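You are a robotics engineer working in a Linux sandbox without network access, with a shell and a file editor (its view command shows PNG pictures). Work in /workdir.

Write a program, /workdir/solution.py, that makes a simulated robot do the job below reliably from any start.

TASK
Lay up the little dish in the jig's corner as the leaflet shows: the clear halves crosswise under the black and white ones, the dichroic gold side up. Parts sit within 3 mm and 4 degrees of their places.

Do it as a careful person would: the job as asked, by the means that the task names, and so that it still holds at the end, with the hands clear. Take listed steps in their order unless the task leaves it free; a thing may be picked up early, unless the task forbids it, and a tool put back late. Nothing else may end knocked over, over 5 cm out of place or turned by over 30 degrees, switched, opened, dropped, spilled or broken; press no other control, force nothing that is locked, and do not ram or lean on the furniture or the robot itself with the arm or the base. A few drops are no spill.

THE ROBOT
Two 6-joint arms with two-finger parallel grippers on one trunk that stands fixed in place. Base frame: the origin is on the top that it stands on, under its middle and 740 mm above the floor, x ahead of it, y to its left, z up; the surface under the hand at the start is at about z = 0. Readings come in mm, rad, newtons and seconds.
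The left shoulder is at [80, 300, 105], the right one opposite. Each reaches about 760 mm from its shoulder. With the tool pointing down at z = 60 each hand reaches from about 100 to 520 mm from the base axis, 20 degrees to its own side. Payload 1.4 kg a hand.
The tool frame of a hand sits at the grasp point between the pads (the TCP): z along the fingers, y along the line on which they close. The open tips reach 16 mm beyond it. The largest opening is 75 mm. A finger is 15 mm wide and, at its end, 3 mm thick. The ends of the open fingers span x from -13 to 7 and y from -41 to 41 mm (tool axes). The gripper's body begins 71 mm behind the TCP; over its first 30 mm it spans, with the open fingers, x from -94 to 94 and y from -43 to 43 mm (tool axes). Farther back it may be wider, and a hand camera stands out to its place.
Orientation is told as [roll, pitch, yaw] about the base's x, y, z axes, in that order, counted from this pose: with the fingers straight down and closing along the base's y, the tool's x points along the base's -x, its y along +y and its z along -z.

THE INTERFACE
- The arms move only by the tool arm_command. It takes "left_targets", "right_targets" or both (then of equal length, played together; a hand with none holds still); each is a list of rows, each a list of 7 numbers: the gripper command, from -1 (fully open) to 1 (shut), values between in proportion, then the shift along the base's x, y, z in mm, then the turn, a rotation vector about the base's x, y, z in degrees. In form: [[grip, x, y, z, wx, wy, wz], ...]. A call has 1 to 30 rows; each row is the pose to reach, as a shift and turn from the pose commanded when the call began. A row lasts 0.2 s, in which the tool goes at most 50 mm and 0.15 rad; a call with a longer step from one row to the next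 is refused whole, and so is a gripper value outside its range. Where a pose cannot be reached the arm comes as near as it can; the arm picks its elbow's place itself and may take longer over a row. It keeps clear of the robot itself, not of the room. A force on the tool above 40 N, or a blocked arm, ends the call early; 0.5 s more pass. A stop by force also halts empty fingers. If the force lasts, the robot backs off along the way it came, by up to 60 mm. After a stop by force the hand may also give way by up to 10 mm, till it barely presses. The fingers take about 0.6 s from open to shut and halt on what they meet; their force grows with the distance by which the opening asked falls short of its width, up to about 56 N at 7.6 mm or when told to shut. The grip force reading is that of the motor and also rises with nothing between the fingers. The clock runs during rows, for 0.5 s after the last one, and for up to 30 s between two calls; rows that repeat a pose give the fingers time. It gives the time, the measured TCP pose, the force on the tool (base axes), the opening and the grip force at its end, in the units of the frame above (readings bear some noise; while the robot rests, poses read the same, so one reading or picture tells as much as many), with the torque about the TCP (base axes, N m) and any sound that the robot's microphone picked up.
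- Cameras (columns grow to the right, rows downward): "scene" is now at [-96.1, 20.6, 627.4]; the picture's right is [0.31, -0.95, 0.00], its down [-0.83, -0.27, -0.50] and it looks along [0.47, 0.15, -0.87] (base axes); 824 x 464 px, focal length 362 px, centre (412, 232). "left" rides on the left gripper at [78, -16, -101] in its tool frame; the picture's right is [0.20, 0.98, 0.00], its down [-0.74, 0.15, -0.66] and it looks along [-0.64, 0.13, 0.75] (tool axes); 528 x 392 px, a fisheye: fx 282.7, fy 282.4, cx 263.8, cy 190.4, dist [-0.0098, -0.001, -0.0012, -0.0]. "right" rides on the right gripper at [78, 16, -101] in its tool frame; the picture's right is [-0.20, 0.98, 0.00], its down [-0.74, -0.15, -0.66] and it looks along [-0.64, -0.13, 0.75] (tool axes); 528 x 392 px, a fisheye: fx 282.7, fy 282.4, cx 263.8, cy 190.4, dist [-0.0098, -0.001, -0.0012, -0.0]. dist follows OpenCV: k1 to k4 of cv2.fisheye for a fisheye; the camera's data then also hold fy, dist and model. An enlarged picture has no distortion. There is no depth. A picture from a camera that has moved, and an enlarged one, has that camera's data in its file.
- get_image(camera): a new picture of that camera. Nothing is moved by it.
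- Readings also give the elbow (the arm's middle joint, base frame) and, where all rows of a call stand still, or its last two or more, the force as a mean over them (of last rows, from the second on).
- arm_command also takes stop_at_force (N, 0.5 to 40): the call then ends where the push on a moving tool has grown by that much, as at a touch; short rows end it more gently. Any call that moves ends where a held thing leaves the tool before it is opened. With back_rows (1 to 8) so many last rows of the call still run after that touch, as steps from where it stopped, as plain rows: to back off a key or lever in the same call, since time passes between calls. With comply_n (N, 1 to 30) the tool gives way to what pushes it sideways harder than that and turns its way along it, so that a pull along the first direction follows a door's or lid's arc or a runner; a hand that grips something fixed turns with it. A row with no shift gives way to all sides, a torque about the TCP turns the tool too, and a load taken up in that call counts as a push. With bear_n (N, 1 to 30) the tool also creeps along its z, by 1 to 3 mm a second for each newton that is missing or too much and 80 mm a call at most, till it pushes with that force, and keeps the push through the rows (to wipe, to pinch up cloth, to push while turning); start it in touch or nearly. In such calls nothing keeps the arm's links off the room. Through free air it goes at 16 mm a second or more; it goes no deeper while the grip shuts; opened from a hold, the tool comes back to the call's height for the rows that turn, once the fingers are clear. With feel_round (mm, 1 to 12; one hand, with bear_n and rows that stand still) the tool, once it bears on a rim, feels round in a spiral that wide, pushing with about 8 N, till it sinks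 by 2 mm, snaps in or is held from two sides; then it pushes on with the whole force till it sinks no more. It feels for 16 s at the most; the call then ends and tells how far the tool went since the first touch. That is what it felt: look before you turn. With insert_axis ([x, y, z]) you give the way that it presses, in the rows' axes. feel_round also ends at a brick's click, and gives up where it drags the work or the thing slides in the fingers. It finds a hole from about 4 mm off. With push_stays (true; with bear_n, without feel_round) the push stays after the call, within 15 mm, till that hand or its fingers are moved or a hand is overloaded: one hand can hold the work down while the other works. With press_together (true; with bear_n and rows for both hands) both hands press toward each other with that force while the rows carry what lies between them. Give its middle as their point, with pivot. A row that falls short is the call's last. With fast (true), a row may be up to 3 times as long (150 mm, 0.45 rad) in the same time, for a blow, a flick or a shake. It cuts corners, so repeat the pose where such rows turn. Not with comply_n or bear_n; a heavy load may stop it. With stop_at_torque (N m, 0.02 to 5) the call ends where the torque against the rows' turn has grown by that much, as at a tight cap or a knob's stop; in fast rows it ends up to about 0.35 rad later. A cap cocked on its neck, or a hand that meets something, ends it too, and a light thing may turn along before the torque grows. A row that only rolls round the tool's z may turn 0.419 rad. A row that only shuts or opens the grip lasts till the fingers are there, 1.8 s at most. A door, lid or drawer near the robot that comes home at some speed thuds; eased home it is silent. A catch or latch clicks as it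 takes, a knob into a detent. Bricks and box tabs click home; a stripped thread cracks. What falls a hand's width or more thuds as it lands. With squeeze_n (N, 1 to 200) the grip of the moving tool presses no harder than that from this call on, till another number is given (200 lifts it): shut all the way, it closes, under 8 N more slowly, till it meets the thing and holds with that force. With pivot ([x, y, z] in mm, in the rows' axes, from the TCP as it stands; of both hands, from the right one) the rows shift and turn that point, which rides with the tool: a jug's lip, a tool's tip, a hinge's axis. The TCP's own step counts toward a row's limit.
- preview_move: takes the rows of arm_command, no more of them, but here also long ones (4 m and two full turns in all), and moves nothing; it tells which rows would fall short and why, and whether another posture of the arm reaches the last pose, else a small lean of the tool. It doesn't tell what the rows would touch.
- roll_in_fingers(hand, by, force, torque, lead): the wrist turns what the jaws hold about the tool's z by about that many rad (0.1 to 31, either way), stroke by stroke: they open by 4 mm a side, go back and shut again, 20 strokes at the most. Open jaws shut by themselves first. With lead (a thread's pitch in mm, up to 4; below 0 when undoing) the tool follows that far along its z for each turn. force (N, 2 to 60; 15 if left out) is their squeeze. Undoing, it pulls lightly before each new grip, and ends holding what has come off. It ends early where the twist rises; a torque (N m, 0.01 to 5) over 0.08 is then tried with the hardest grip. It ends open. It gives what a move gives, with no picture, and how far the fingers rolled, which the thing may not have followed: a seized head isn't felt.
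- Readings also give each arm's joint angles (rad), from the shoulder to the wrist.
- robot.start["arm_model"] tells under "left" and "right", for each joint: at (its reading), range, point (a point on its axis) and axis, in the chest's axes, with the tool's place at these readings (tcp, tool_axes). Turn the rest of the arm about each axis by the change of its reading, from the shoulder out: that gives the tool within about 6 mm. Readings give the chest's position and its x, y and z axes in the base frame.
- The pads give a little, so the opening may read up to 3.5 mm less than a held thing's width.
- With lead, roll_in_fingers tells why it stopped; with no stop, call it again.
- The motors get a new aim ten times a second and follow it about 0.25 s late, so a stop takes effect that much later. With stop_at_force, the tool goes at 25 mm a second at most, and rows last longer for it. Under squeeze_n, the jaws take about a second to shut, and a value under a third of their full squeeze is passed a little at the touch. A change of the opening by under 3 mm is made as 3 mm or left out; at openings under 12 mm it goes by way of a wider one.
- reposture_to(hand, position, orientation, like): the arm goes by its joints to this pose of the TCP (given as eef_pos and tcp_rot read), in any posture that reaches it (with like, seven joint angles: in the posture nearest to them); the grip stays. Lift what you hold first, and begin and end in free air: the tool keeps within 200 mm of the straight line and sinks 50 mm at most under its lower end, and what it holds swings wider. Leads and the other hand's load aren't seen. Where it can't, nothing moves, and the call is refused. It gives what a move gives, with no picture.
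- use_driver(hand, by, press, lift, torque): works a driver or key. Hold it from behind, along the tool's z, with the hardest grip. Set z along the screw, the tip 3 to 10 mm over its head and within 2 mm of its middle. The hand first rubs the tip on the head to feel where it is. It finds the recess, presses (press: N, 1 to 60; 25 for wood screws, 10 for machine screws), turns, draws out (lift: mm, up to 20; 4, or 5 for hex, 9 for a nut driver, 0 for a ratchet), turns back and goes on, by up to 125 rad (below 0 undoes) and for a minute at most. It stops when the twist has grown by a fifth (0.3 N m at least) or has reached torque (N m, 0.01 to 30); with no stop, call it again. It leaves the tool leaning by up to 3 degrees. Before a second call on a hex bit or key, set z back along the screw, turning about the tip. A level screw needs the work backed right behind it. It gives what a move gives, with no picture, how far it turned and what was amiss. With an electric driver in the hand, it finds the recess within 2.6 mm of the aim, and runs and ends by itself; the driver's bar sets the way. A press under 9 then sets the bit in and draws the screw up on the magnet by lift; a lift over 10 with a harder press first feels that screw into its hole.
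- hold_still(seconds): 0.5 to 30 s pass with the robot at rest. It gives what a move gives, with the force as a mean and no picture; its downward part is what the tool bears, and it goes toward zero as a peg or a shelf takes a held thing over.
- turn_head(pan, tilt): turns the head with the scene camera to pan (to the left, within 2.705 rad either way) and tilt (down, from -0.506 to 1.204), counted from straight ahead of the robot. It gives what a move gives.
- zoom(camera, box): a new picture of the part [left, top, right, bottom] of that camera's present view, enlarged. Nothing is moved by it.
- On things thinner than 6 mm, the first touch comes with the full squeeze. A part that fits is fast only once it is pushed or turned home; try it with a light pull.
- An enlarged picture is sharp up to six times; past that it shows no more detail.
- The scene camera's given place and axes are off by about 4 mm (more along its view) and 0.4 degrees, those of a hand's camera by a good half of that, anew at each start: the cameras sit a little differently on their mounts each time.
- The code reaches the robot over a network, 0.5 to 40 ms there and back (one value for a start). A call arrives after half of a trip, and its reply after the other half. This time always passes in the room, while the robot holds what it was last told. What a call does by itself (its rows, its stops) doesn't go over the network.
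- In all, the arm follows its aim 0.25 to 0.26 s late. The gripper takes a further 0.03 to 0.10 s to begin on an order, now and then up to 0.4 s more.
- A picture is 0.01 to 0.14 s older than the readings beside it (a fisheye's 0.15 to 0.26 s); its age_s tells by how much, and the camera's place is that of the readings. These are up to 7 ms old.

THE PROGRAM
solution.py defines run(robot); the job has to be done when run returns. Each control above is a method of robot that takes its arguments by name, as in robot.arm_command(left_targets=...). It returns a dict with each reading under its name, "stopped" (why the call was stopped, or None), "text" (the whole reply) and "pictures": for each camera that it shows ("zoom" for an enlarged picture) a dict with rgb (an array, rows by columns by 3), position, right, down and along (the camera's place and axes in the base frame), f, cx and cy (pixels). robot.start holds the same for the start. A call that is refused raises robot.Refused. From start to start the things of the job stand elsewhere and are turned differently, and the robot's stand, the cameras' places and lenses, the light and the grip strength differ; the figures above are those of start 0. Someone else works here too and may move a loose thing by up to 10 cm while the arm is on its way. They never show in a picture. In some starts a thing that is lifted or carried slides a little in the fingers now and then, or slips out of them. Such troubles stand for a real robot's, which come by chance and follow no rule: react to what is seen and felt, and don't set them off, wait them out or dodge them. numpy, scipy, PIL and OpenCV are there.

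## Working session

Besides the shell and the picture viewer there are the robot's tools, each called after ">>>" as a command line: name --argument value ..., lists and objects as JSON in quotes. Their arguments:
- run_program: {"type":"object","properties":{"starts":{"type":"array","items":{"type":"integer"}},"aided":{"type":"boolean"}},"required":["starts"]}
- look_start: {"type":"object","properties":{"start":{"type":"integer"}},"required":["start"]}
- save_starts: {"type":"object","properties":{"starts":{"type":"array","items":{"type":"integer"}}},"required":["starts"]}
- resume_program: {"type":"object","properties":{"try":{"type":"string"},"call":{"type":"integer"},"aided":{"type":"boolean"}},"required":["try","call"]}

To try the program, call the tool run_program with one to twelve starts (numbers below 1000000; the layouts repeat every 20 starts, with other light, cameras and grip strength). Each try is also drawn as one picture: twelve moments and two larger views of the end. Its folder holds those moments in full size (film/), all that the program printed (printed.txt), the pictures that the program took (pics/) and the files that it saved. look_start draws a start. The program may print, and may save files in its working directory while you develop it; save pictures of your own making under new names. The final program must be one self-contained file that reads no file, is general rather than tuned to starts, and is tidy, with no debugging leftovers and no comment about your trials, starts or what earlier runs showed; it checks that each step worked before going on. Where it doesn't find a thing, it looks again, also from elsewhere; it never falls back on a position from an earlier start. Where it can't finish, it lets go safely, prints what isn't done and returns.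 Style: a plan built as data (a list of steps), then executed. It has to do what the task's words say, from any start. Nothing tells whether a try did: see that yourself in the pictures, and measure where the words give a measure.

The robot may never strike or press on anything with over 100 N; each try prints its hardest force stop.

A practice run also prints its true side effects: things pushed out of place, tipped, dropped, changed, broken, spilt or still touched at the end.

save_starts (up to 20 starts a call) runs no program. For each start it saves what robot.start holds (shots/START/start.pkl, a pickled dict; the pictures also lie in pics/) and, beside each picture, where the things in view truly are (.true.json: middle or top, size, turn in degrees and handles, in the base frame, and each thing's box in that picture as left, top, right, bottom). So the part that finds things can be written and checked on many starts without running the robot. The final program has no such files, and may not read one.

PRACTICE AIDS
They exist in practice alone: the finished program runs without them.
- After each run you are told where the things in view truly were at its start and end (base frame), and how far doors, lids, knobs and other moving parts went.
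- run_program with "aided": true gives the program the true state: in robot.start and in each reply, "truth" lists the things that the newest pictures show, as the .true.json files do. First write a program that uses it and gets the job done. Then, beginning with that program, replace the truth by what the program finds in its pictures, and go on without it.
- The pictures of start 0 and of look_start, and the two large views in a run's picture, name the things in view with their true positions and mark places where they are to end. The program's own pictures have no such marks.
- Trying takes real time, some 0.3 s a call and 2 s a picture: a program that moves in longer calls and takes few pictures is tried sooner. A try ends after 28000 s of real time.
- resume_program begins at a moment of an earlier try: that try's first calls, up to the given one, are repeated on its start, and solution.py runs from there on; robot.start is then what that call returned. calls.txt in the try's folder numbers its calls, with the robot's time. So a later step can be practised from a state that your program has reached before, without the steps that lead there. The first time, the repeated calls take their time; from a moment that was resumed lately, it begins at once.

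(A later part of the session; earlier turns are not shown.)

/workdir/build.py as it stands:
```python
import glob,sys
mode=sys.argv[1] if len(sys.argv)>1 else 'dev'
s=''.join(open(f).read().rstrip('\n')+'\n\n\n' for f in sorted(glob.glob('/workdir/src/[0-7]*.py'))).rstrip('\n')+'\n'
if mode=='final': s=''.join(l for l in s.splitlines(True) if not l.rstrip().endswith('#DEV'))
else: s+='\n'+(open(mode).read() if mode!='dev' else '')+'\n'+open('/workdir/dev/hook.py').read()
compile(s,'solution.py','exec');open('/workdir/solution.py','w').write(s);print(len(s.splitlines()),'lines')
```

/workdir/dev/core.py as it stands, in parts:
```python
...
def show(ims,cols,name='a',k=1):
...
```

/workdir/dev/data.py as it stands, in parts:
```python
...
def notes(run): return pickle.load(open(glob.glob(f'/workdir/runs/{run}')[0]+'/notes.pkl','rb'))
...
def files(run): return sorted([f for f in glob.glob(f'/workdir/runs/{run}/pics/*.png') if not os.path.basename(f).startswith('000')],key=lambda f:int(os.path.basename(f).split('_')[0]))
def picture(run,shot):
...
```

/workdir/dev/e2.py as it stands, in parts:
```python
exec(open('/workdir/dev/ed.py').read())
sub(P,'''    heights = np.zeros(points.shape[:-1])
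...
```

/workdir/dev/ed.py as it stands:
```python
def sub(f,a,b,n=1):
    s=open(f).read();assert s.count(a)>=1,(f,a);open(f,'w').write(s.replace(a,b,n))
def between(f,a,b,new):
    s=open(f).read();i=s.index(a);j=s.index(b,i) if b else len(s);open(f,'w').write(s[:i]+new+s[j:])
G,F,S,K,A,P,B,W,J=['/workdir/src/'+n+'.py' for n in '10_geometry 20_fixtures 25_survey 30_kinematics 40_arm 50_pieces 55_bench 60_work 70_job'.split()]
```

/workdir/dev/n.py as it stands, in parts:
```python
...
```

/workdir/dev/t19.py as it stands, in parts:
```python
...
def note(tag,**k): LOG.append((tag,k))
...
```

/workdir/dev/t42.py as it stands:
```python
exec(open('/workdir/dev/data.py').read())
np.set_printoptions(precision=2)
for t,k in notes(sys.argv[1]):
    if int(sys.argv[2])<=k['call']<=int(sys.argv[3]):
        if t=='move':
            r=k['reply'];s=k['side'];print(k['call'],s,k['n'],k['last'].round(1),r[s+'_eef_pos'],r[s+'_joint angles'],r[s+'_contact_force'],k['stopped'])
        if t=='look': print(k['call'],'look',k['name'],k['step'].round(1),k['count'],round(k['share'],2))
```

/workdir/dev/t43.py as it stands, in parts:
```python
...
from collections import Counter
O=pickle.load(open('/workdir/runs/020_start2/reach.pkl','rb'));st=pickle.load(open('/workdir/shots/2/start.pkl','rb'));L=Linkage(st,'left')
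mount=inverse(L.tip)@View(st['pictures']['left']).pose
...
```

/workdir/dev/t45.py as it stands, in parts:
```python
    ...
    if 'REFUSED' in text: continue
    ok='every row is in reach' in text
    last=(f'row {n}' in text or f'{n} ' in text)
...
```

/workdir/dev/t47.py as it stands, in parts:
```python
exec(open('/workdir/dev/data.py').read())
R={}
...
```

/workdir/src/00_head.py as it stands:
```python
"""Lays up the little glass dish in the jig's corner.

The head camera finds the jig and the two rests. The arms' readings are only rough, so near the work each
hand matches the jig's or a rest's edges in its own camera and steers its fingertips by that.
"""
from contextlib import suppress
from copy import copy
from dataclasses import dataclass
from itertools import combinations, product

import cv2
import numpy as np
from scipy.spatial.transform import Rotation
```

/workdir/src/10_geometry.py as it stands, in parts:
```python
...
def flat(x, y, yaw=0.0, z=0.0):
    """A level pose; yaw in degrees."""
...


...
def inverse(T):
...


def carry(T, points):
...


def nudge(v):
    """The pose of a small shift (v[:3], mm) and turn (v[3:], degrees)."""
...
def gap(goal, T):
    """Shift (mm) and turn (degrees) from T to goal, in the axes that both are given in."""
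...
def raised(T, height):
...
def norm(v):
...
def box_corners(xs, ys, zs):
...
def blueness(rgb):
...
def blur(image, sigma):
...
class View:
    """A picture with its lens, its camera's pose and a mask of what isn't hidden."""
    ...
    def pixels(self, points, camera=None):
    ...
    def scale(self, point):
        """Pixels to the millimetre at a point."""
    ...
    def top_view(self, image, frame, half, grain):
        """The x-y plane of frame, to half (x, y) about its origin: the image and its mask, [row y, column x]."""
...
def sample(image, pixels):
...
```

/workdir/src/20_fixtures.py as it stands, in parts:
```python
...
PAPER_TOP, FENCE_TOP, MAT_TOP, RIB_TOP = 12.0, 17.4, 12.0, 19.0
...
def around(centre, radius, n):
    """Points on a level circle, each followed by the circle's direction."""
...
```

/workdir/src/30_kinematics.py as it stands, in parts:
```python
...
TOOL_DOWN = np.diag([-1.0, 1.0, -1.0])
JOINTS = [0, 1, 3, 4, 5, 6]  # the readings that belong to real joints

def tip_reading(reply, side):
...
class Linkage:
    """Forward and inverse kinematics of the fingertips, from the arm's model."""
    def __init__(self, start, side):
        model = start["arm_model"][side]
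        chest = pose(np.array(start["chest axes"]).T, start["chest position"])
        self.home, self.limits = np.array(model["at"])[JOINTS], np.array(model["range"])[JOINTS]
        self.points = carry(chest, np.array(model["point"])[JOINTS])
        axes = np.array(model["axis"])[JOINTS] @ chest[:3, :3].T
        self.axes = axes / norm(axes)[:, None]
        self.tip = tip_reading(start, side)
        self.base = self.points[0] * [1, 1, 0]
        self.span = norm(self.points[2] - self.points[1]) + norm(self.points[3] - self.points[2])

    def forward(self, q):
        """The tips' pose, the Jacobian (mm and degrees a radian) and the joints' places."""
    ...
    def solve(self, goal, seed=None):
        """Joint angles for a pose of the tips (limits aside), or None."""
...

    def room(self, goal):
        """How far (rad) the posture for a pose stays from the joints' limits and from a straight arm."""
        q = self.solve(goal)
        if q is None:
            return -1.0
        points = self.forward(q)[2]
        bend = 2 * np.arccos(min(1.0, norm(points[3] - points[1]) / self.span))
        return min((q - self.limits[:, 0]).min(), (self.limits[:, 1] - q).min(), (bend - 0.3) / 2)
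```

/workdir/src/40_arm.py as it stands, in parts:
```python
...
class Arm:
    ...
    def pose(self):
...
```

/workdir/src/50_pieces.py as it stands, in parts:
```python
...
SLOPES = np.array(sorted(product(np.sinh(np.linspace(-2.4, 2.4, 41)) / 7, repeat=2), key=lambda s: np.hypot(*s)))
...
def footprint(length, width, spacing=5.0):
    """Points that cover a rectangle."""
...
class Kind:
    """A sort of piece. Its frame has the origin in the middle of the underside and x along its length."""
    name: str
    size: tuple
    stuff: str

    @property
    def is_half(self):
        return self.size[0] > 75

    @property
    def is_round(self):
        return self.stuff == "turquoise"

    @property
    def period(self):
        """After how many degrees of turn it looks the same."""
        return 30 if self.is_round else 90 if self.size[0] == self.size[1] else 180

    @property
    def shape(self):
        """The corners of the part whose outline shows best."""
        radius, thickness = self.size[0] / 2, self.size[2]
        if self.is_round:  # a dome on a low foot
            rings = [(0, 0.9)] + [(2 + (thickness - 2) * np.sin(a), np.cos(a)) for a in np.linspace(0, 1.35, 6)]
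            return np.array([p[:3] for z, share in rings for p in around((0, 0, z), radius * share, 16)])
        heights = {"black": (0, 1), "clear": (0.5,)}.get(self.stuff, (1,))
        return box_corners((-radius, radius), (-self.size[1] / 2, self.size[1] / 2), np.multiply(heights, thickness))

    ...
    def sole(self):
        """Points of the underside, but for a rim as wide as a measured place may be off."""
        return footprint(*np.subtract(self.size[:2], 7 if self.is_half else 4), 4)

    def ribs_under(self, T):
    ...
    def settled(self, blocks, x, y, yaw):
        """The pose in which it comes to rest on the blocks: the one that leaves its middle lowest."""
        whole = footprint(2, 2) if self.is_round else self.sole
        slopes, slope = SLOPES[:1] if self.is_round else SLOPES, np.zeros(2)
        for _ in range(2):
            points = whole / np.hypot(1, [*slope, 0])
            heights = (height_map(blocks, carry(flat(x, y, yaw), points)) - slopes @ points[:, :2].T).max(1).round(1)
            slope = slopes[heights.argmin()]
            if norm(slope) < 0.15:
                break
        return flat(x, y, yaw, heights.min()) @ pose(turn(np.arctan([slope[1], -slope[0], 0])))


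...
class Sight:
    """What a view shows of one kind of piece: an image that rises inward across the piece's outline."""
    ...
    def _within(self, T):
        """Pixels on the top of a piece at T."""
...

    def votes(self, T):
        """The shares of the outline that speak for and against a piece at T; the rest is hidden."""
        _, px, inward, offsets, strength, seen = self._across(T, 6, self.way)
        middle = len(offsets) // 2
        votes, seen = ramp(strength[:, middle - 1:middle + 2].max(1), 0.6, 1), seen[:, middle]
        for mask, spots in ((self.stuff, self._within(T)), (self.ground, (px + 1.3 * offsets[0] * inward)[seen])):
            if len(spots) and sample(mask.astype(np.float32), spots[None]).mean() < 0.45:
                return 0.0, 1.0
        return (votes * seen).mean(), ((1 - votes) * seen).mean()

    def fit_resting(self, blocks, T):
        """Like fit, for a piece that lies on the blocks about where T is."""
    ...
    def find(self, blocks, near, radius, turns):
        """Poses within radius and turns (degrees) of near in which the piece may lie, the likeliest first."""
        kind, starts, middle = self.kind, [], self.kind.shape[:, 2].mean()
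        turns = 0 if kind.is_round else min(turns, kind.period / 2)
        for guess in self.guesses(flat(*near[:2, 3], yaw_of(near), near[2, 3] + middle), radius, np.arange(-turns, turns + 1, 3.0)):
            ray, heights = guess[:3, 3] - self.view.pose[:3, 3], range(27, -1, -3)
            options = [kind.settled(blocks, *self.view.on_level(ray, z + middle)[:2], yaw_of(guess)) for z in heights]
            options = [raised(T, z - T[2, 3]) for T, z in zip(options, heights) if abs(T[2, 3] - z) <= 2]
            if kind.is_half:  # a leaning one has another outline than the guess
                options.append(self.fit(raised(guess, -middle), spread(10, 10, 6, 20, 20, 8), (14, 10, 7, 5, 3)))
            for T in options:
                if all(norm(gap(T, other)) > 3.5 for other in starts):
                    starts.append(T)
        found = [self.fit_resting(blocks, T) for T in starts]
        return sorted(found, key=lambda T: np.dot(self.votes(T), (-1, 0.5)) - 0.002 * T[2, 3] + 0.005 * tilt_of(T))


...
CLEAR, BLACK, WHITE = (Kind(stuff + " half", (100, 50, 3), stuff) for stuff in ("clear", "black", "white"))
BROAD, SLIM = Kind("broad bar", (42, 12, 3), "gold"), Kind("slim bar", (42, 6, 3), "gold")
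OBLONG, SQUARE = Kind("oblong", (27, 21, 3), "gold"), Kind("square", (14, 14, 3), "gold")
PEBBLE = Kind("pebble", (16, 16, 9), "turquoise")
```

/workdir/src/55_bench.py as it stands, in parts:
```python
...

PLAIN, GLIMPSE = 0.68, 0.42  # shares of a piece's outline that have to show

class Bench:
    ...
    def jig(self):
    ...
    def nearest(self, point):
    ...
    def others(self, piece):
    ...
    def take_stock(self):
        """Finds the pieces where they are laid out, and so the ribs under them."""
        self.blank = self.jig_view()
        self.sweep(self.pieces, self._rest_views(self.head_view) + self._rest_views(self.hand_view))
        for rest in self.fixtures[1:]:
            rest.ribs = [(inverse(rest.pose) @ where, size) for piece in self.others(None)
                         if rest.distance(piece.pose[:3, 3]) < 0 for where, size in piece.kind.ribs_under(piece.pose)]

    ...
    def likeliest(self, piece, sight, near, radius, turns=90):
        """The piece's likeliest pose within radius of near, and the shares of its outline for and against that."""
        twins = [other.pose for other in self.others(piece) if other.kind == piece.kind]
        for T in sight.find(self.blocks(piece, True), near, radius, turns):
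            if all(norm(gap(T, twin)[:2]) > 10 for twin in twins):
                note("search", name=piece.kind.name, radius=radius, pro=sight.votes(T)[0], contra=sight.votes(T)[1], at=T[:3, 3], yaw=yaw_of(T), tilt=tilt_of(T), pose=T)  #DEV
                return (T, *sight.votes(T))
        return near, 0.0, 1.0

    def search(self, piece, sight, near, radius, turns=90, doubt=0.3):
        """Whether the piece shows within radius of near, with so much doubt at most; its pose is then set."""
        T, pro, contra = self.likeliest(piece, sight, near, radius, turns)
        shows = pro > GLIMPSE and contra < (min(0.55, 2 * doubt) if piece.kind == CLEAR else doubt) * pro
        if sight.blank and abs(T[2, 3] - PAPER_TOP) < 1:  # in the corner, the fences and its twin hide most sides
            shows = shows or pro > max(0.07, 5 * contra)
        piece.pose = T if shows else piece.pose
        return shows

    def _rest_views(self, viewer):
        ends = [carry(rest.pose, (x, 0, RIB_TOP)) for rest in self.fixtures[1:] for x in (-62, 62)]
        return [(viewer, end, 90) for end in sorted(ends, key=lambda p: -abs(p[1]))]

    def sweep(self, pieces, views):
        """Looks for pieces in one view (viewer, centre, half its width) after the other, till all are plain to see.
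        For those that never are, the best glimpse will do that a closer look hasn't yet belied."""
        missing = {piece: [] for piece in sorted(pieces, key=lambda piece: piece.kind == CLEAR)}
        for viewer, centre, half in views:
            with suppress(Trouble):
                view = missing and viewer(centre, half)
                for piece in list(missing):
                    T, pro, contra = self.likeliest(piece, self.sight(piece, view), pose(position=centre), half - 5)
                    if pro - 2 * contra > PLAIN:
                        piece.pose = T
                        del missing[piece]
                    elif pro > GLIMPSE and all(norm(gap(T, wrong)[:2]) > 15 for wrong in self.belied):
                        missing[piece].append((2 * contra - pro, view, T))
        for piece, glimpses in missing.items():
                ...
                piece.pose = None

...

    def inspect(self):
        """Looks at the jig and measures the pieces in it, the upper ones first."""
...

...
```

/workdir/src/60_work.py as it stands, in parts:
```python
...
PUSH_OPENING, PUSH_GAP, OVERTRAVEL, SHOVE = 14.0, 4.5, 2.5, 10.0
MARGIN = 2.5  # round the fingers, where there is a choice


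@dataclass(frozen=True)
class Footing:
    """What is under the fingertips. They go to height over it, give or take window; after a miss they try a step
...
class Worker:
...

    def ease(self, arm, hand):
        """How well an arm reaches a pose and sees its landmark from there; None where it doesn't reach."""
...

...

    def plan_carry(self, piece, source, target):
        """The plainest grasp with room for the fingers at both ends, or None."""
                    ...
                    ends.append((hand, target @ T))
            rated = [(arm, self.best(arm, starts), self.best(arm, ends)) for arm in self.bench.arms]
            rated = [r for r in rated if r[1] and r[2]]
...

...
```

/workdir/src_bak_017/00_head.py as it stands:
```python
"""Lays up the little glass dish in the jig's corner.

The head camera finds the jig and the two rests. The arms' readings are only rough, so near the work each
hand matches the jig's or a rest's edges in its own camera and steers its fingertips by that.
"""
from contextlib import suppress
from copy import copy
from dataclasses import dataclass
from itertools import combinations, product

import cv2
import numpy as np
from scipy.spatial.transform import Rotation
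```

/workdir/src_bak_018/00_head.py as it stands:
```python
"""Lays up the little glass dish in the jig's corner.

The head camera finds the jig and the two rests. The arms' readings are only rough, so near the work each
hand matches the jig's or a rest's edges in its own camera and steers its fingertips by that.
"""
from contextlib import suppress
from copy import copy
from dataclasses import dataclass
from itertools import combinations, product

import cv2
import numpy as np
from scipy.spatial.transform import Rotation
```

```bash
cd /workdir && cp -r src src_bak_019 && cat > dev/p.py <<'E'
exec(open('/workdir/dev/ed.py').read())
sub('/workdir/src/00_head.py','from dataclasses import dataclass','from dataclasses import dataclass, replace\nfrom functools import partial')
# ---- keep off the arm's own base
sub(K,'''        self.base = self.points[0] * [1, 1, 0]
''','''        self.camera = carry(inverse(self.tip), start["pictures"][side]["position"])
        self.base = self.points[0] * [1, 1, 0]
''')
between(K,'    def room(self, goal):',None,'''    def room(self, goal):
        """How far (rad) the posture for a pose stays from the joints' limits, a straight arm and the arm's own base."""
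        q = self.solve(goal)
        if q is None:
            return -1.0
        points = self.forward(q)[2]
        bend = 2 * np.arccos(min(1.0, norm(points[3] - points[1]) / self.span))
        clear = norm((np.array([points[3], carry(goal, self.camera)]) - self.base)[:, :2]) - (145, 125)
        return min((q - self.limits[:, 0]).min(), (self.limits[:, 1] - q).min(), (bend - 0.3) / 2, clear.min() / 200)
''')
# ---- postures
sub(P,'''    """A sort of piece. Its frame has the origin in the middle of the underside and x along its length."""
    name: str
    size: tuple
    stuff: str
''','''    """A sort of piece, lying one way up. Its frame has the origin in the middle of the underside and x along its length."""
    name: str
    size: tuple
    stuff: str
    overturn: int = 0  # degrees about y from the right way up
''')
sub(P,'''        return self.stuff == "turquoise"

    @property
    def period(self):
        """After how many degrees of turn it looks the same."""
        return 30 if self.is_round else 90 if self.size[0] == self.size[1] else 180
''','''        return self.stuff == "turquoise" and self.overturn != 90

    @property
    def period(self):
        """After how many degrees of turn it looks the same."""
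        return 30 if self.is_round else 360 if self.overturn == 90 else 90 if self.size[0] == self.size[1] else 180
''')
between(P,'        radius, thickness = self.size[0] / 2, self.size[2]\n','    @property\n    def sole','''        length, width, height = self.size
        if self.stuff == "turquoise":  # a dome on a low foot
            rings = [(-4.5, 0.9)] + [(7 * np.sin(a) - 2.5, np.cos(a)) for a in np.linspace(0, 1.35, 6)]
            dome = [p[:3] for z, share in rings for p in around((0, 0, z), share * width / 2, 16)]
            return carry(nudge([0, 0, height / 2, 0, self.overturn, 0]), dome)
        heights = {"black": (0, 1), "clear": (0.5,)}.get(self.stuff, (1,))
        return box_corners((-length / 2, length / 2), (-width / 2, width / 2), np.multiply(heights, height))

''')
sub(P,'''        return footprint(*np.subtract(self.size[:2], 7 if self.is_half else 4), 4)
''','''        if self.stuff == "turquoise":
            return footprint(*np.subtract(self.size[:2], 4), 4)
        return footprint(*np.subtract(self.size[:2], 7 if self.is_half else 4), 4)
''')
sub(P,'''        if self.stuff == "turquoise":
            return footprint(*np.subtract(self.size[:2], 4), 4)
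''','')
sub(P,'''        whole = footprint(2, 2) if self.is_round else self.sole
        slopes, slope = SLOPES[:1] if self.is_round else SLOPES, np.zeros(2)
''','''        whole, slopes = (footprint(2, 2), SLOPES[:1]) if self.stuff == "turquoise" else (self.sole, SLOPES)
        slope = np.zeros(2)
''')
sub(P,'''PEBBLE = Kind("pebble", (16, 16, 9), "turquoise")
''','''PEBBLE = Kind("pebble", (16, 16, 9), "turquoise")
# How a piece may lie after a fall. The gold ones are black below; a pebble may stay on its rim.
POSTURES = {kind.name: [kind] for kind in (CLEAR, BLACK, WHITE)}
POSTURES.update({kind.name: [kind, replace(kind, stuff="black", overturn=180)] for kind in (BROAD, SLIM, OBLONG, SQUARE)})
POSTURES[PEBBLE.name] = [PEBBLE, replace(PEBBLE, overturn=180), replace(PEBBLE, size=(9, 16, 16), overturn=90)]
''')
sub(P,'''                return 0.0, 1.0
        return (votes''','''                return 0.0, 1.0
        if self.kind.is_round and self.view.fisheye is None and self._glints(T) != (self.kind == PEBBLE):
            return 0.0, 1.0
        return (votes''')
sub(P,'''    def votes(self, T):''','''    def _glints(self, T):
        """Whether the lamps are mirrored in its middle, as they are in a dome and not in a flat face."""
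        px = self.view.pixels(carry(raised(T, 4), footprint(9, 9, 0.4)))[None]
        red = sample(blur(self.view.rgb[..., 0], 0.25 * self.view.scale(T[:3, 3])), px)
        return np.max(red) - np.median(red) > 0.35 * np.median(sample(self.view.rgb[..., 1], px))

    def votes(self, T):''')
sub(P,'''        turns = 0 if kind.is_round else min(turns, kind.period / 2)
''','''        spins = range(0, 360, 30) if kind.overturn == 90 and turns > 30 else (0,)  # a rounded outline hardly tells the yaw
        turns = 0 if kind.stuff == "turquoise" else min(turns, kind.period / 2)
''')
sub(P,'''                    starts.append(T)
''','''                    starts += [T @ flat(0, 0, spin) for spin in spins]
''')
# ---- clear glass lies on the table or a fixture
sub(P,'''        for mask, spots in ((self.stuff, self._within(T)), (self.ground, (px + 1.3 * offsets[0] * inward)[seen])):
''','''        around_it = (px + 1.3 * offsets[0] * inward)[seen]
        under_it = self.view.pixels(carry(T, self.kind.sole)) if self.kind == CLEAR else ()
        for mask, spots in ((self.stuff, self._within(T)), (self.ground, around_it), (self.ground, under_it)):
''')
# ---- sweep
sub(B,'''            if all(norm(gap(T, twin)[:2]) > 10 for twin in twins):
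                note("search", name=piece.kind.name,''','''            if all(norm(gap(T, twin)[:2]) > 10 for twin in twins):
                note("search", name=piece.kind.name, over=sight.kind.overturn,''')
sub(B,'if other.kind == piece.kind]','if other.kind.name == piece.kind.name]')
between(B,'    def search(self','    def _rest_views','''    def search(self, piece, sight, near, radius, turns=90, doubt=0.3):
        """Whether the piece shows within radius of near, with so much doubt at most; its pose is then set."""
        T, pro, contra = self.likeliest(piece, sight, near, radius, turns)
        shows = pro > GLIMPSE and contra < (min(0.55, 2 * doubt) if piece.kind == CLEAR else doubt) * pro
        if piece.kind == CLEAR:  # other pieces hide much of it; in the corner the fences do too
            cornered = sight.blank and abs(T[2, 3] - PAPER_TOP) < 1
            shows = shows or pro > max(0.07 if cornered else FAINT, 5 * contra)
        if shows:
            piece.kind, piece.pose = sight.kind, T
        return shows

''')
sub(B,'PLAIN, GLIMPSE = 0.68, 0.42 ','PLAIN, GLIMPSE, FAINT = 0.68, 0.42, 0.2 ')
between(B,'    def sweep(self','    def inspect','''    def sweep(self, wanted, views):
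        """Looks for pieces (each with the ways it may lie) in one view (viewer, centre, half its width) after the other,
        till all are plain to see. For those that never are, the best glimpse will do that no closer look has belied."""
        glimpses = {piece: [] for piece in sorted(wanted, key=lambda piece: piece.kind == CLEAR)}
        for viewer, centre, half in views:
            with suppress(Trouble):
                view = glimpses and viewer(centre, half)
                for piece in list(glimpses):
                    sights = [Sight(view, kind, self.fixtures, self.others(piece)) for kind in wanted[piece]]
                    finds = [(*self.likeliest(piece, sight, pose(position=centre), half - 5), sight) for sight in sights]
                    T, pro, contra, sight = max(finds, key=lambda find: find[1] - 2 * find[2])
                    if pro - 2 * contra > PLAIN:
                        piece.kind, piece.pose = sight.kind, T
                        del glimpses[piece]
                    elif pro > FAINT and all(norm(gap(T, wrong)[:2]) > 15 for wrong in self.belied):
                        glimpses[piece].append((2 * contra - pro, sight, T))
        for piece, seen in glimpses.items():
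            if not any(self.search(piece, sight, T, 10, 12) for _, sight, T in sorted(seen, key=lambda glimpse: glimpse[0])):
                piece.pose = None

    def locate(self, piece):
        """Looks for a piece where it was last, then all over the table, with the head and with a hand."""
        last = (self.jig.centre if piece.pose is None else piece.pose[:3, 3]) * [1, 1, 0] + [0, 0, 14]
        spots = sorted(box_corners((190, 360, 500), range(-595, 596, 170), (14,)), key=lambda p: norm(p - last))
        tiles = [(self.head_view, spot, 130) for spot in spots]
        self.sweep({piece: POSTURES[piece.kind.name]}, [(self.head_view, last, 90), *tiles[:4], (self.hand_view, last, 110),
                                                        *tiles[4:], *self._rest_views(self.hand_view)])

''')
sub(B,'self.sweep(self.pieces, self._rest','self.sweep({piece: [piece.kind] for piece in self.pieces}, self._rest')
E
python3 dev/p.py && python3 build.py && python3 dev/t19.py | cut -c1-170
```

```text
1769 lines
0 [390. 250.] Lll Lll Ll2l Lll L L Ll8 L Ll-8 Rl-16 3s
1 [390. 100.] Lrl Lll Ll2l Rrr Rl16 Rl8 Rl16 Rl8 R R 1s
2 [390.  50.] Lrl Lrr Lr2l Rrr Rl8 R R R R R 1s
3 [390. 250.] Lll Lll Ll2l Lll L L L L L L 1s
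4 [390. 150.] Lll Lll Ll-8l2l Llr L L Ll16 Rl-8 R R 1s
5 [390.  50.] Lrl Lrr Lr2l Rrr Rl8 Ra90 R --NONE0s R Rl-8 5s
6 [340. 100.] Ll-16ll Ll-8lr Ll2l Rlr Rl8 R Rl8 R R R 1s
7 [ 390. -150.] Rrr Rrr Rr2r Rrr R R R R R R 0s
8 [390. 100.] Lrl Lll Ll2l Rrr Rl16 Rl8 Rl16 Rl8 R R 1s
9 [390. 100.] Lrl Lll Ll2l Lrr Rl16 Rl8 Rl16 Rl8 R R 1s
10 [390. 250.] Lll Lll Ll2l Lll L L Ll8 L Ll-16 L 2s
11 [390. 250.] Lll Lll Ll-16l2l Lll Ll8 L Ll16 L --[r[-62. -35.]ll0]0s Rl-16 10s
12 [390.  50.] --NONE1srl Lrr Lr2l Rrr Rl8 R R R R R 4s
13 [ 390. -150.] Rrr Rrr Rr2r Rrr R R R R R R 0s
14 [340. 100.] Lll Llr Ll-16l2l Rl-16lr Rl8 R Rl8 R R R 1s
15 [390.  50.] Ls15rl Lrr Ll-8r2l Rrr Rl8 --NONE0s R --NONE0s R Rl-8 6s
16 [ 390. -150.] Rrr Rrr Rr2r Rrr R R R R R R 0s
17 [390. 200.] Lll Lll Ll2l Lll Ll16 Ll8 La90l-16 Ll-8 Rl-16 Rl-8 2s
18 [390. 100.] Lrl Lll Ll2l Rrr Rl16 Rl8 Rl16 Rl8 R R 1s
19 [390. 200.] Lll Lll Ll-8l2l Lll L L Ll16 Ll16 Rl-16 Rl-8 2s
```

```bash
cd /workdir && cat > dev/t44.py <<'E'
exec(open('/workdir/dev/data.py').read())
O=pickle.load(open('/workdir/runs/020_start2/reach.pkl','rb'));st=pickle.load(open('/workdir/shots/2/start.pkl','rb'));L=Linkage(st,'left')
import collections,re,itertools
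print(collections.Counter(re.sub(r'[-\d.]+','#',o[7])[:230] for o in O if o[1]>-68).most_common(6))
def seg(p,a,b):
    t=np.clip((p-a)@(b-a)/((b-a)@(b-a)),0,1);return norm(p-a-t[...,None]*(b-a)).min()
R=[]
for r,b,lean,yaw,z,q,n,text,T in O:
    if b<-68 or 'joint' in text: continue
    bad=text!='every row is in reach';P=L.forward(q)[2]
    parts=dict(cam=carry(T,L.camera)[None],palm=carry(T,footprint(100,86,20)+(-42,0,-100)),p3=P[3][None],p4=P[4][None],p5=P[5][None],tip=T[None,:3,3])
    R.append((bad,*[seg(v,*s) for v in parts.values() for s in((L.base,P[0]),(P[1],P[2]))],q[2],r,lean,yaw,z))
names=[a+b for a in parts for b in('-base','-upper')]
R=np.array(R);bad=R[:,0]>0;left=bad.copy();good=~bad
for it in range(5):
    best=max(((left&(R[:,i+1]<np.sort(R[good,i+1])[k])).sum()-3*k,i,k) for i in range(len(names)) for k in range(4))
    _,i,k=best;th=np.sort(R[good,i+1])[k];hit=R[:,i+1]<th;print(names[i],th,'explains',(left&hit).sum(),'loses',k);left&=~hit;good&=~hit
print(names);print(R[left][:12,1:].round(0))
E
python3 dev/t44.py
```

```text
[('every row is in reach', 484), ("left hand would fall short: row # (row #: the arm would meet the robot's body; short by # mm and # rad; no clear posture reaches the last pose from here; it does with the tool turned by [#, #, #] rad about the base axes)", 16), ("left hand would fall short: row #, #, # (row #: the arm would meet the robot's body; short by # mm and # rad; no clear posture reaches the last pose from here)", 8), ("left hand would fall short: row #, #, #, # (row #: the arm would meet the robot's body; short by # mm and # rad; no clear posture reaches the last pose from here)", 6), ("left hand would fall short: row #, # (row #: the arm would meet the robot's body; short by # mm and # rad; no clear posture reaches the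 last pose from here; it does with the tool turned by [#, #, #] rad about the base axes)", 6), ("left hand would fall short: row #, #, # (row #: the arm would meet the robot's body; short by # mm and # rad; no clear posture reaches the last pose from here; it does with the tool turned by [#, #, #] rad about the base axes)", 6)]
palm-upper 62.37578391191651 explains 36 loses 1
cam-upper 65.94161498163979 explains 11 loses 0
tip-upper 99.95688990597077 explains 2 loses 0
cam-base 82.1804273349942 explains 2 loses 0
tip-upper 99.95688990597077 explains 0 loses 0
['cam-base', 'cam-upper', 'palm-base', 'palm-upper', 'p3-base', 'p3-upper', 'p4-base', 'p4-upper', 'p5-base', 'p5-upper', 'tip-base', 'tip-upper']
[[ 174.  150.   96.   67.  237.  174.  210.  171.  157.  120.  138.  152.    3.  138.   -8. -111.   12.]
 [ 140.   74.  159.  135.  318.  233.  284.  249.  231.  201.  103.  131.    2.  103.  -40.  -16.    0.]
 [ 133.   90.  111.   88.  277.  208.  246.  217.  193.  167.   98.  131.    2.   98.  -30.   53.    0.]
 [ 157.  118.  131.  109.  283.  211.  259.  229.  208.  182.  153.  172.    2.  153.  -30.  -81.    0.]
 [ 170.  145.   95.   64.  246.  181.  218.  180.  165.  129.  124.  141.    3.  124.   -8.   90.   12.]
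 [ 133.  109.   96.   64.  250.  184.  226.  187.  173.  136.  127.  142.    3.  127.    0.  -76.   12.]
 [ 211.  188.   99.   64.  248.  182.  215.  175.  163.  123.  136.  148.    3.  136.    8.  115.   12.]
 [ 191.  163.   87.   73.  216.  158.  192.  158.  144.  112.  171.  179.    3.  171.  -30. -131.   19.]]
```

```bash
cd /workdir && cat > dev/p.py <<'E'
exec(open('/workdir/dev/ed.py').read())
sub(K,'''        self.camera = carry(inverse(self.tip), start["pictures"][side]["position"])
''','')
sub(K,'''JOINTS = [''','''BULK = np.vstack([box_corners((-92, -42, 8), (-43, 0, 43), (-100,)), (78, 0, -117)])  # the gripper's body and the camera
JOINTS = [''')
between(K,'    def room(self, goal):',None,'''    def room(self, goal):
        """How far (rad) the posture for a pose stays from the joints' limits, a straight arm and the upper arm."""
        q = self.solve(goal)
        if q is None:
            return -1.0
        _, shoulder, elbow, wrist = self.forward(q)[2][:4]
        bend = 2 * np.arccos(min(1.0, norm(wrist - shoulder) / self.span))
        clear = norm(carry(goal, BULK)[:, None] - np.linspace(shoulder, elbow, 20)).min() - 72
        return min((q - self.limits[:, 0]).min(), (self.limits[:, 1] - q).min(), (bend - 0.3) / 2, clear / 200)
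''')
E
python3 dev/p.py && python3 build.py && python3 dev/t19.py | cut -c1-170 | sed -n '2p;6p;12p;13p;16p'; cat > dev/t48.py <<'E'
exec(open('/workdir/dev/data.py').read())
for d in sorted(glob.glob('/workdir/runs/01[89]*/notes.pkl')):
    run=d.split('/')[-2];st=pickle.load(open('/workdir/shots/2/start.pkl','rb'));Ls={s:Linkage(st,s) for s in('left','right')};o=[]
    for t,k in notes(run):
        if t=='move':
            L=Ls[k['side']];T=tip_reading(k['reply'],k['side']);q=L.solve(T,np.array(k['reply'][k['side']+'_joint angles'])[JOINTS])
            if q is None: continue
            P=L.forward(q)[2];c=norm(carry(T,BULK)[:,None]-np.linspace(P[1],P[2],20)).min()
            if c<90: o.append((k['call'],int(c)))
    if o: print(run,len(o),sorted(o,key=lambda x:x[1])[:10])
E
python3 dev/t48.py
```

```text
1769 lines
1 [390. 100.] Lrl Lll Ll2l Rrr Rl16 Rl8 Rl16 Rl8 R R 1s
5 [390.  50.] Lrl Lrr Lr2l Rrr Rl8 R R --NONE0s R R 4s
11 [390. 250.] Lll Lll Ll2l Lll Ll8 L Ll16 L --[r[-62. -35.]ll0]0s Rl-16 7s
12 [390.  50.] Lrl Lrr Lr2l Rrr Rl8 R R R R R 0s
15 [390.  50.] Lrl Lrr Lr2l Rrr Rl8 R R --NONE0s R Rl-8 4s
018_start110 7 [(518, 86), (519, 86), (508, 88), (513, 88), (515, 88), (516, 88), (517, 88)]
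018_start114 10 [(499, 81), (500, 81), (497, 82), (220, 83), (222, 83), (223, 83), (496, 83), (494, 85), (218, 86), (224, 87)]
019_start110 5 [(399, 78), (401, 78), (396, 88), (398, 88), (402, 89)]
019_start114 9 [(294, 82), (296, 82), (297, 82), (292, 85), (372, 85), (374, 85), (375, 85), (298, 86), (370, 87)]
019_start125 16 [(384, 74), (386, 74), (387, 74), (357, 77), (358, 77), (382, 77), (360, 78), (361, 78), (355, 83), (388, 84)]
019_start140 15 [(281, 66), (263, 67), (264, 67), (266, 67), (267, 67), (296, 67), (283, 71), (293, 71), (295, 71), (280, 72)]
019_start29 11 [(122, 69), (124, 70), (125, 70), (126, 70), (127, 70), (128, 70), (129, 70), (120, 72), (130, 75), (117, 87)]
019_start34 15 [(202, 81), (204, 81), (207, 83), (208, 83), (210, 83), (211, 83), (200, 84), (205, 84), (283, 84), (285, 85)]
```

```bash
cd /workdir && sed -i 's/\.min() - 72$/.min() - 66/' src/30_kinematics.py && python3 build.py && python3 dev/t19.py | cut -c1-170 | grep -n "NONE\|\["  | grep "NONE\|--"; python3 dev/n.py 019_start110 388 404 | cut -c1-170; python3 dev/t42.py 019_start110 394 402 | cut -c1-200
```

```text
1769 lines
12:11 [390. 250.] Lll Lll Ll2l Lll Ll8 L Ll16 L --[r[-62. -35.]ll0]0s Rl-16 8s
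16:15 [390.  50.] Lrl Lrr Lr2l Rrr Rl8 R R --NONE0s R R 4s
389/123 steer k=1.00 off=[-0.2 0.4 0.2 -0.3 -0.1 -0.1] strain=0.46
390/123 released square at=[ 25. -68.6 21.8] tips=19.79
391/123 hidden side=left share=[ 0. 32.3 0. ]
393/123 hidden side=right share=[0. 0. 0.]
394/124 confirm slim bar pro=1.00 contra=0.00 d=[ 0. 0. 0. -0. 0. 0.]
394/124 confirm square pro=1.00 contra=0.00 d=[ 0.3 1.4 0. -0. 0. 0.2]
394/124 confirm oblong pro=1.00 contra=0.00 d=[-0. -0. -0. 0. -0. 0.]
394/124 confirm broad bar pro=1.00 contra=0.00 d=[-0. 0. -0. -0. 0. 0.]
394/124 confirm white half pro=0.98 contra=0.02 d=[ 0. 0. -0. -0. -0. 0.1]
394/124 confirm black half pro=1.00 contra=0.00 d=[ 0. -0.1 -0. -0. 0. -0.3]
394/124 state errors=[('cle', 0.0, 0.0, 0.0), ('cle', 0.0, 0.0, 0.0), ('bla', 0.0, 0.0, -0.2), ('whi', 0.0, 0.0, 0.1), ('bro', 0.8, 0.0, 0.0), ('sli', 0.3, 0.2, -0.0), ('
394/124 grasp pebble side=right shift=0 angle=0 gap=8.00 lean=0 risk=0 foot=-1.60 at=[ 169.5 -205.2 19. ] to=[230.4 -2.8 12. ]
394/124 grasp pebble side=left shift=0 angle=0 gap=8.00 lean=0 risk=0 foot=0.50 at=[230.4 -2.8 12. ] to=[365. 171.3 18. ]
397/125 confirm pebble pro=1.00 contra=0.00 d=[ 0.3 0.5 0. 0. -0. 0. ]
400/126 confirm pebble pro=1.00 contra=0.00 d=[0.3 0.1 0. 0. 0. 0. ]
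400/126 steer k=1.00 off=[-0.5 0.6 6.6 0.4 0.1 -0.1] strain=6.59
401/126 TROUBLE something is under the fingers
395 right 3 [-1.  0.  0.  0.  0.  0.  0.] [254.0, -374.8, 145.3] [-0.393, -0.038, 0.0, 1.791, 1.431, 1.506, -0.124] [0.9, 0.4, 0.2] None
396 right 15 [ -1.  -82.7 172.1 -56.3   0.7  -1.6  79.4] [171.3, -202.4, 90.5] [0.752, -0.286, 0.0, 2.208, 1.248, 1.504, -0.363] [4.0, 0.9, 1.4] None
397 look rest [-1.1  2.2  7.1  0.5  1.1 -0.3] 306 0.95
398 right 3 [0.1 0.  0.  0.  0.  0.  0. ] [171.0, -201.4, 90.0] [0.757, -0.283, 0.0, 2.208, 1.248, 1.508, -0.36] [-0.8, -0.5, -0.5] None
399 right 7 [  0.1   1.2  -4.1 -44.9  -1.   -0.9   0.2] [172.6, -203.7, 52.3] [0.761, -0.258, 0.0, 2.344, 1.082, 1.525, -0.358] [0.9, -1.0, 0.4] None
400 look rest [-0.6 -0.6  0.   0.3 -0.   0.2] 274 0.89
401 right 2 [ 0.1  0.5  0.5  5.4  0.2 -0.2  0. ] [171.6, -204.9, 54.5] [0.759, -0.258, 0.0, 2.337, 1.1, 1.525, -0.358] [0.1, -0.3, -0.9] None
402 right 5 [ 0.1  0.4  0.3 41.   0.  -0.   0. ] [172.5, -203.9, 95.6] [0.757, -0.291, 0.0, 2.19, 1.269, 1.525, -0.358] [-1.4, -1.7, -3.2] None
```

```bash
cd /workdir && cat > dev/p.py <<'E'
exec(open('/workdir/dev/ed.py').read())
between(K,'    def room(self, goal):',None,'''    def room(self, goal):
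        """How far the posture for a pose stays from the joints' limits and a straight arm (rad), and the hand from the
        upper arm (mm)."""
        q = self.solve(goal)
        if q is None:
            return -1.0, 0.0
        _, shoulder, elbow, wrist = self.forward(q)[2][:4]
        bend = 2 * np.arccos(min(1.0, norm(wrist - shoulder) / self.span))
        return (min((q - self.limits[:, 0]).min(), (self.limits[:, 1] - q).min(), (bend - 0.3) / 2),
                norm(carry(goal, BULK)[:, None] - np.linspace(shoulder, elbow, 20)).min())
''')
sub(W,'''MARGIN = 2.5  # round the fingers, where there is a choice
''','''MARGIN = 2.5  # round the fingers, where there is a choice
CLEARANCES = (82, 72, 60)  # from the hand to the upper arm, by rising risk that the robot stops short of itself
SCOOP_LEAN, TOPPLE_LEAN = -35, 45  # the hand leans no further than these over the table
TOPPLE_STRIDE = 30.0  # mm a row
''')
between(W,'    def ease(self','    def plan_carry','''    def ease(self, arm, hand, risk):
        """How well an arm reaches a pose and sees its landmark from there; None where it doesn't reach."""
        if norm((hand[:3, 3] - arm.linkage.base)[:2]) > 540:
            return None
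        room, clearance = np.min([arm.linkage.room(raised(hand, height)) for height in (0, 45)], 0)
        if room < 0.02 or clearance < CLEARANCES[risk]:
            return None
        fixture = self.bench.nearest(hand[:3, 3])[0]
        rays = carry(inverse(hand @ arm.mount) @ fixture.pose, fixture.edges[:, :3])
        return (rays[:, 2] > 0.72 * norm(rays)).mean() + 3 * min(room, 0.2)

    def best(self, arm, options, risk=1):
        """Of (hand pose, anything) pairs the one that an arm does most easily, after its ease."""
        rated = [(self.ease(arm, hand, risk), hand, extra) for hand, extra in options]
        return max((r for r in rated if r[0] is not None), key=lambda r: r[0], default=None)

''')
sub(W,'self.best(arm, starts), self.best(arm, ends))','self.best(arm, starts, risk), self.best(arm, ends, risk))')
E
python3 dev/p.py && python3 build.py && python3 dev/t19.py | cut -c1-170; cat > dev/v9.py <<'E'
exec(open('/workdir/dev/data.py').read())
ims=[]
for run in sys.argv[1:]:
    k=[k for t,k in notes(run) if t=='fixture'][0];f=[i+1 for i,n in enumerate(files(run)[:8]) if 'scene' in n][0]
    v=View(picture(run,f));rgb,seen=v.top_view(v.rgb,flat(300,0),(260,760),4.0)
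    m=((blueness(rgb)>0.07)&seen).astype(np.uint8);m=cv2.morphologyEx(m,cv2.MORPH_CLOSE,np.ones((7,7)))
    ims.append(np.rot90(rgb*(.5+.7*m[...,None]))[:,::-1])
show(ims,3)
E
python3 dev/v9.py $(ls runs | grep 019_)
```

```text
1775 lines
0 [390. 250.] Lll Lll Ll2l Lll L L Ll8 L Ll-8 Rl-16 2s
1 [390. 100.] Lrl Lll Ll2l Rrr Rl16 Rl8 Rl16 Rl8 R R 1s
2 [390.  50.] Lrl Lrr Lr2l Rrr Rl8 R R R R R 0s
3 [390. 250.] Lll Lll Ll2l Lll L L L L L L 1s
4 [390. 150.] Lll Lll Ll2l Llr L L Ll16 Rl-8 R R 1s
5 [390.  50.] Lrl Lrr Lr2l Rrr Rl8 R R R R Rl-8 1s
6 [340. 100.] Lll Llr Ll2l Rlr Rl8 R Rl8 R R R 0s
7 [ 390. -150.] Rrr Rrr Rr2r Rrr R R R R R R 0s
8 [390. 100.] Lrl Lll Ll2l Rrr Rl16 Rl8 Rl16 Rl8 R R 1s
9 [390. 100.] Lrl Lll Ll2l Rrr Rl16 Rl8 Rl16 Rl8 R R 1s
10 [390. 250.] Lll Lll Ll2l Lll L L Ll8 L Ll-16 L 1s
11 [390. 250.] Lll Lll Ll2l Lll Ll8 L Ll16 L --[r[-62. -35.]ll0]0s Rl-16 8s
12 [390.  50.] Lrl Lrr Lr2l Rrr Rl8 R R R R R 0s
13 [ 390. -150.] Rrr Rrr Rr2r Rrr R R R R R R 0s
14 [340. 100.] Lll Llr Ll2l Rlr Rl8 R Rl8 R R R 0s
15 [390.  50.] Lrl Lrr Lr2l Rrr Rl8 R R R R Rl-8 3s
16 [ 390. -150.] Rrr Rrr Rr2r Rrr R R R R R R 0s
17 [390. 200.] Lll Lll Ll2l Lll Ll16 Ll8 La90l-16 Ll-8 Rl-16 Rl-8 2s
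18 [390. 100.] Lrl Lll Ll2l Rrr Rl16 Rl8 Rl16 Rl8 R R 1s
19 [390. 200.] Lll Lll Ll2l Lll L L Ll16 Ll16 Rl-16 Rl-8 2s
```

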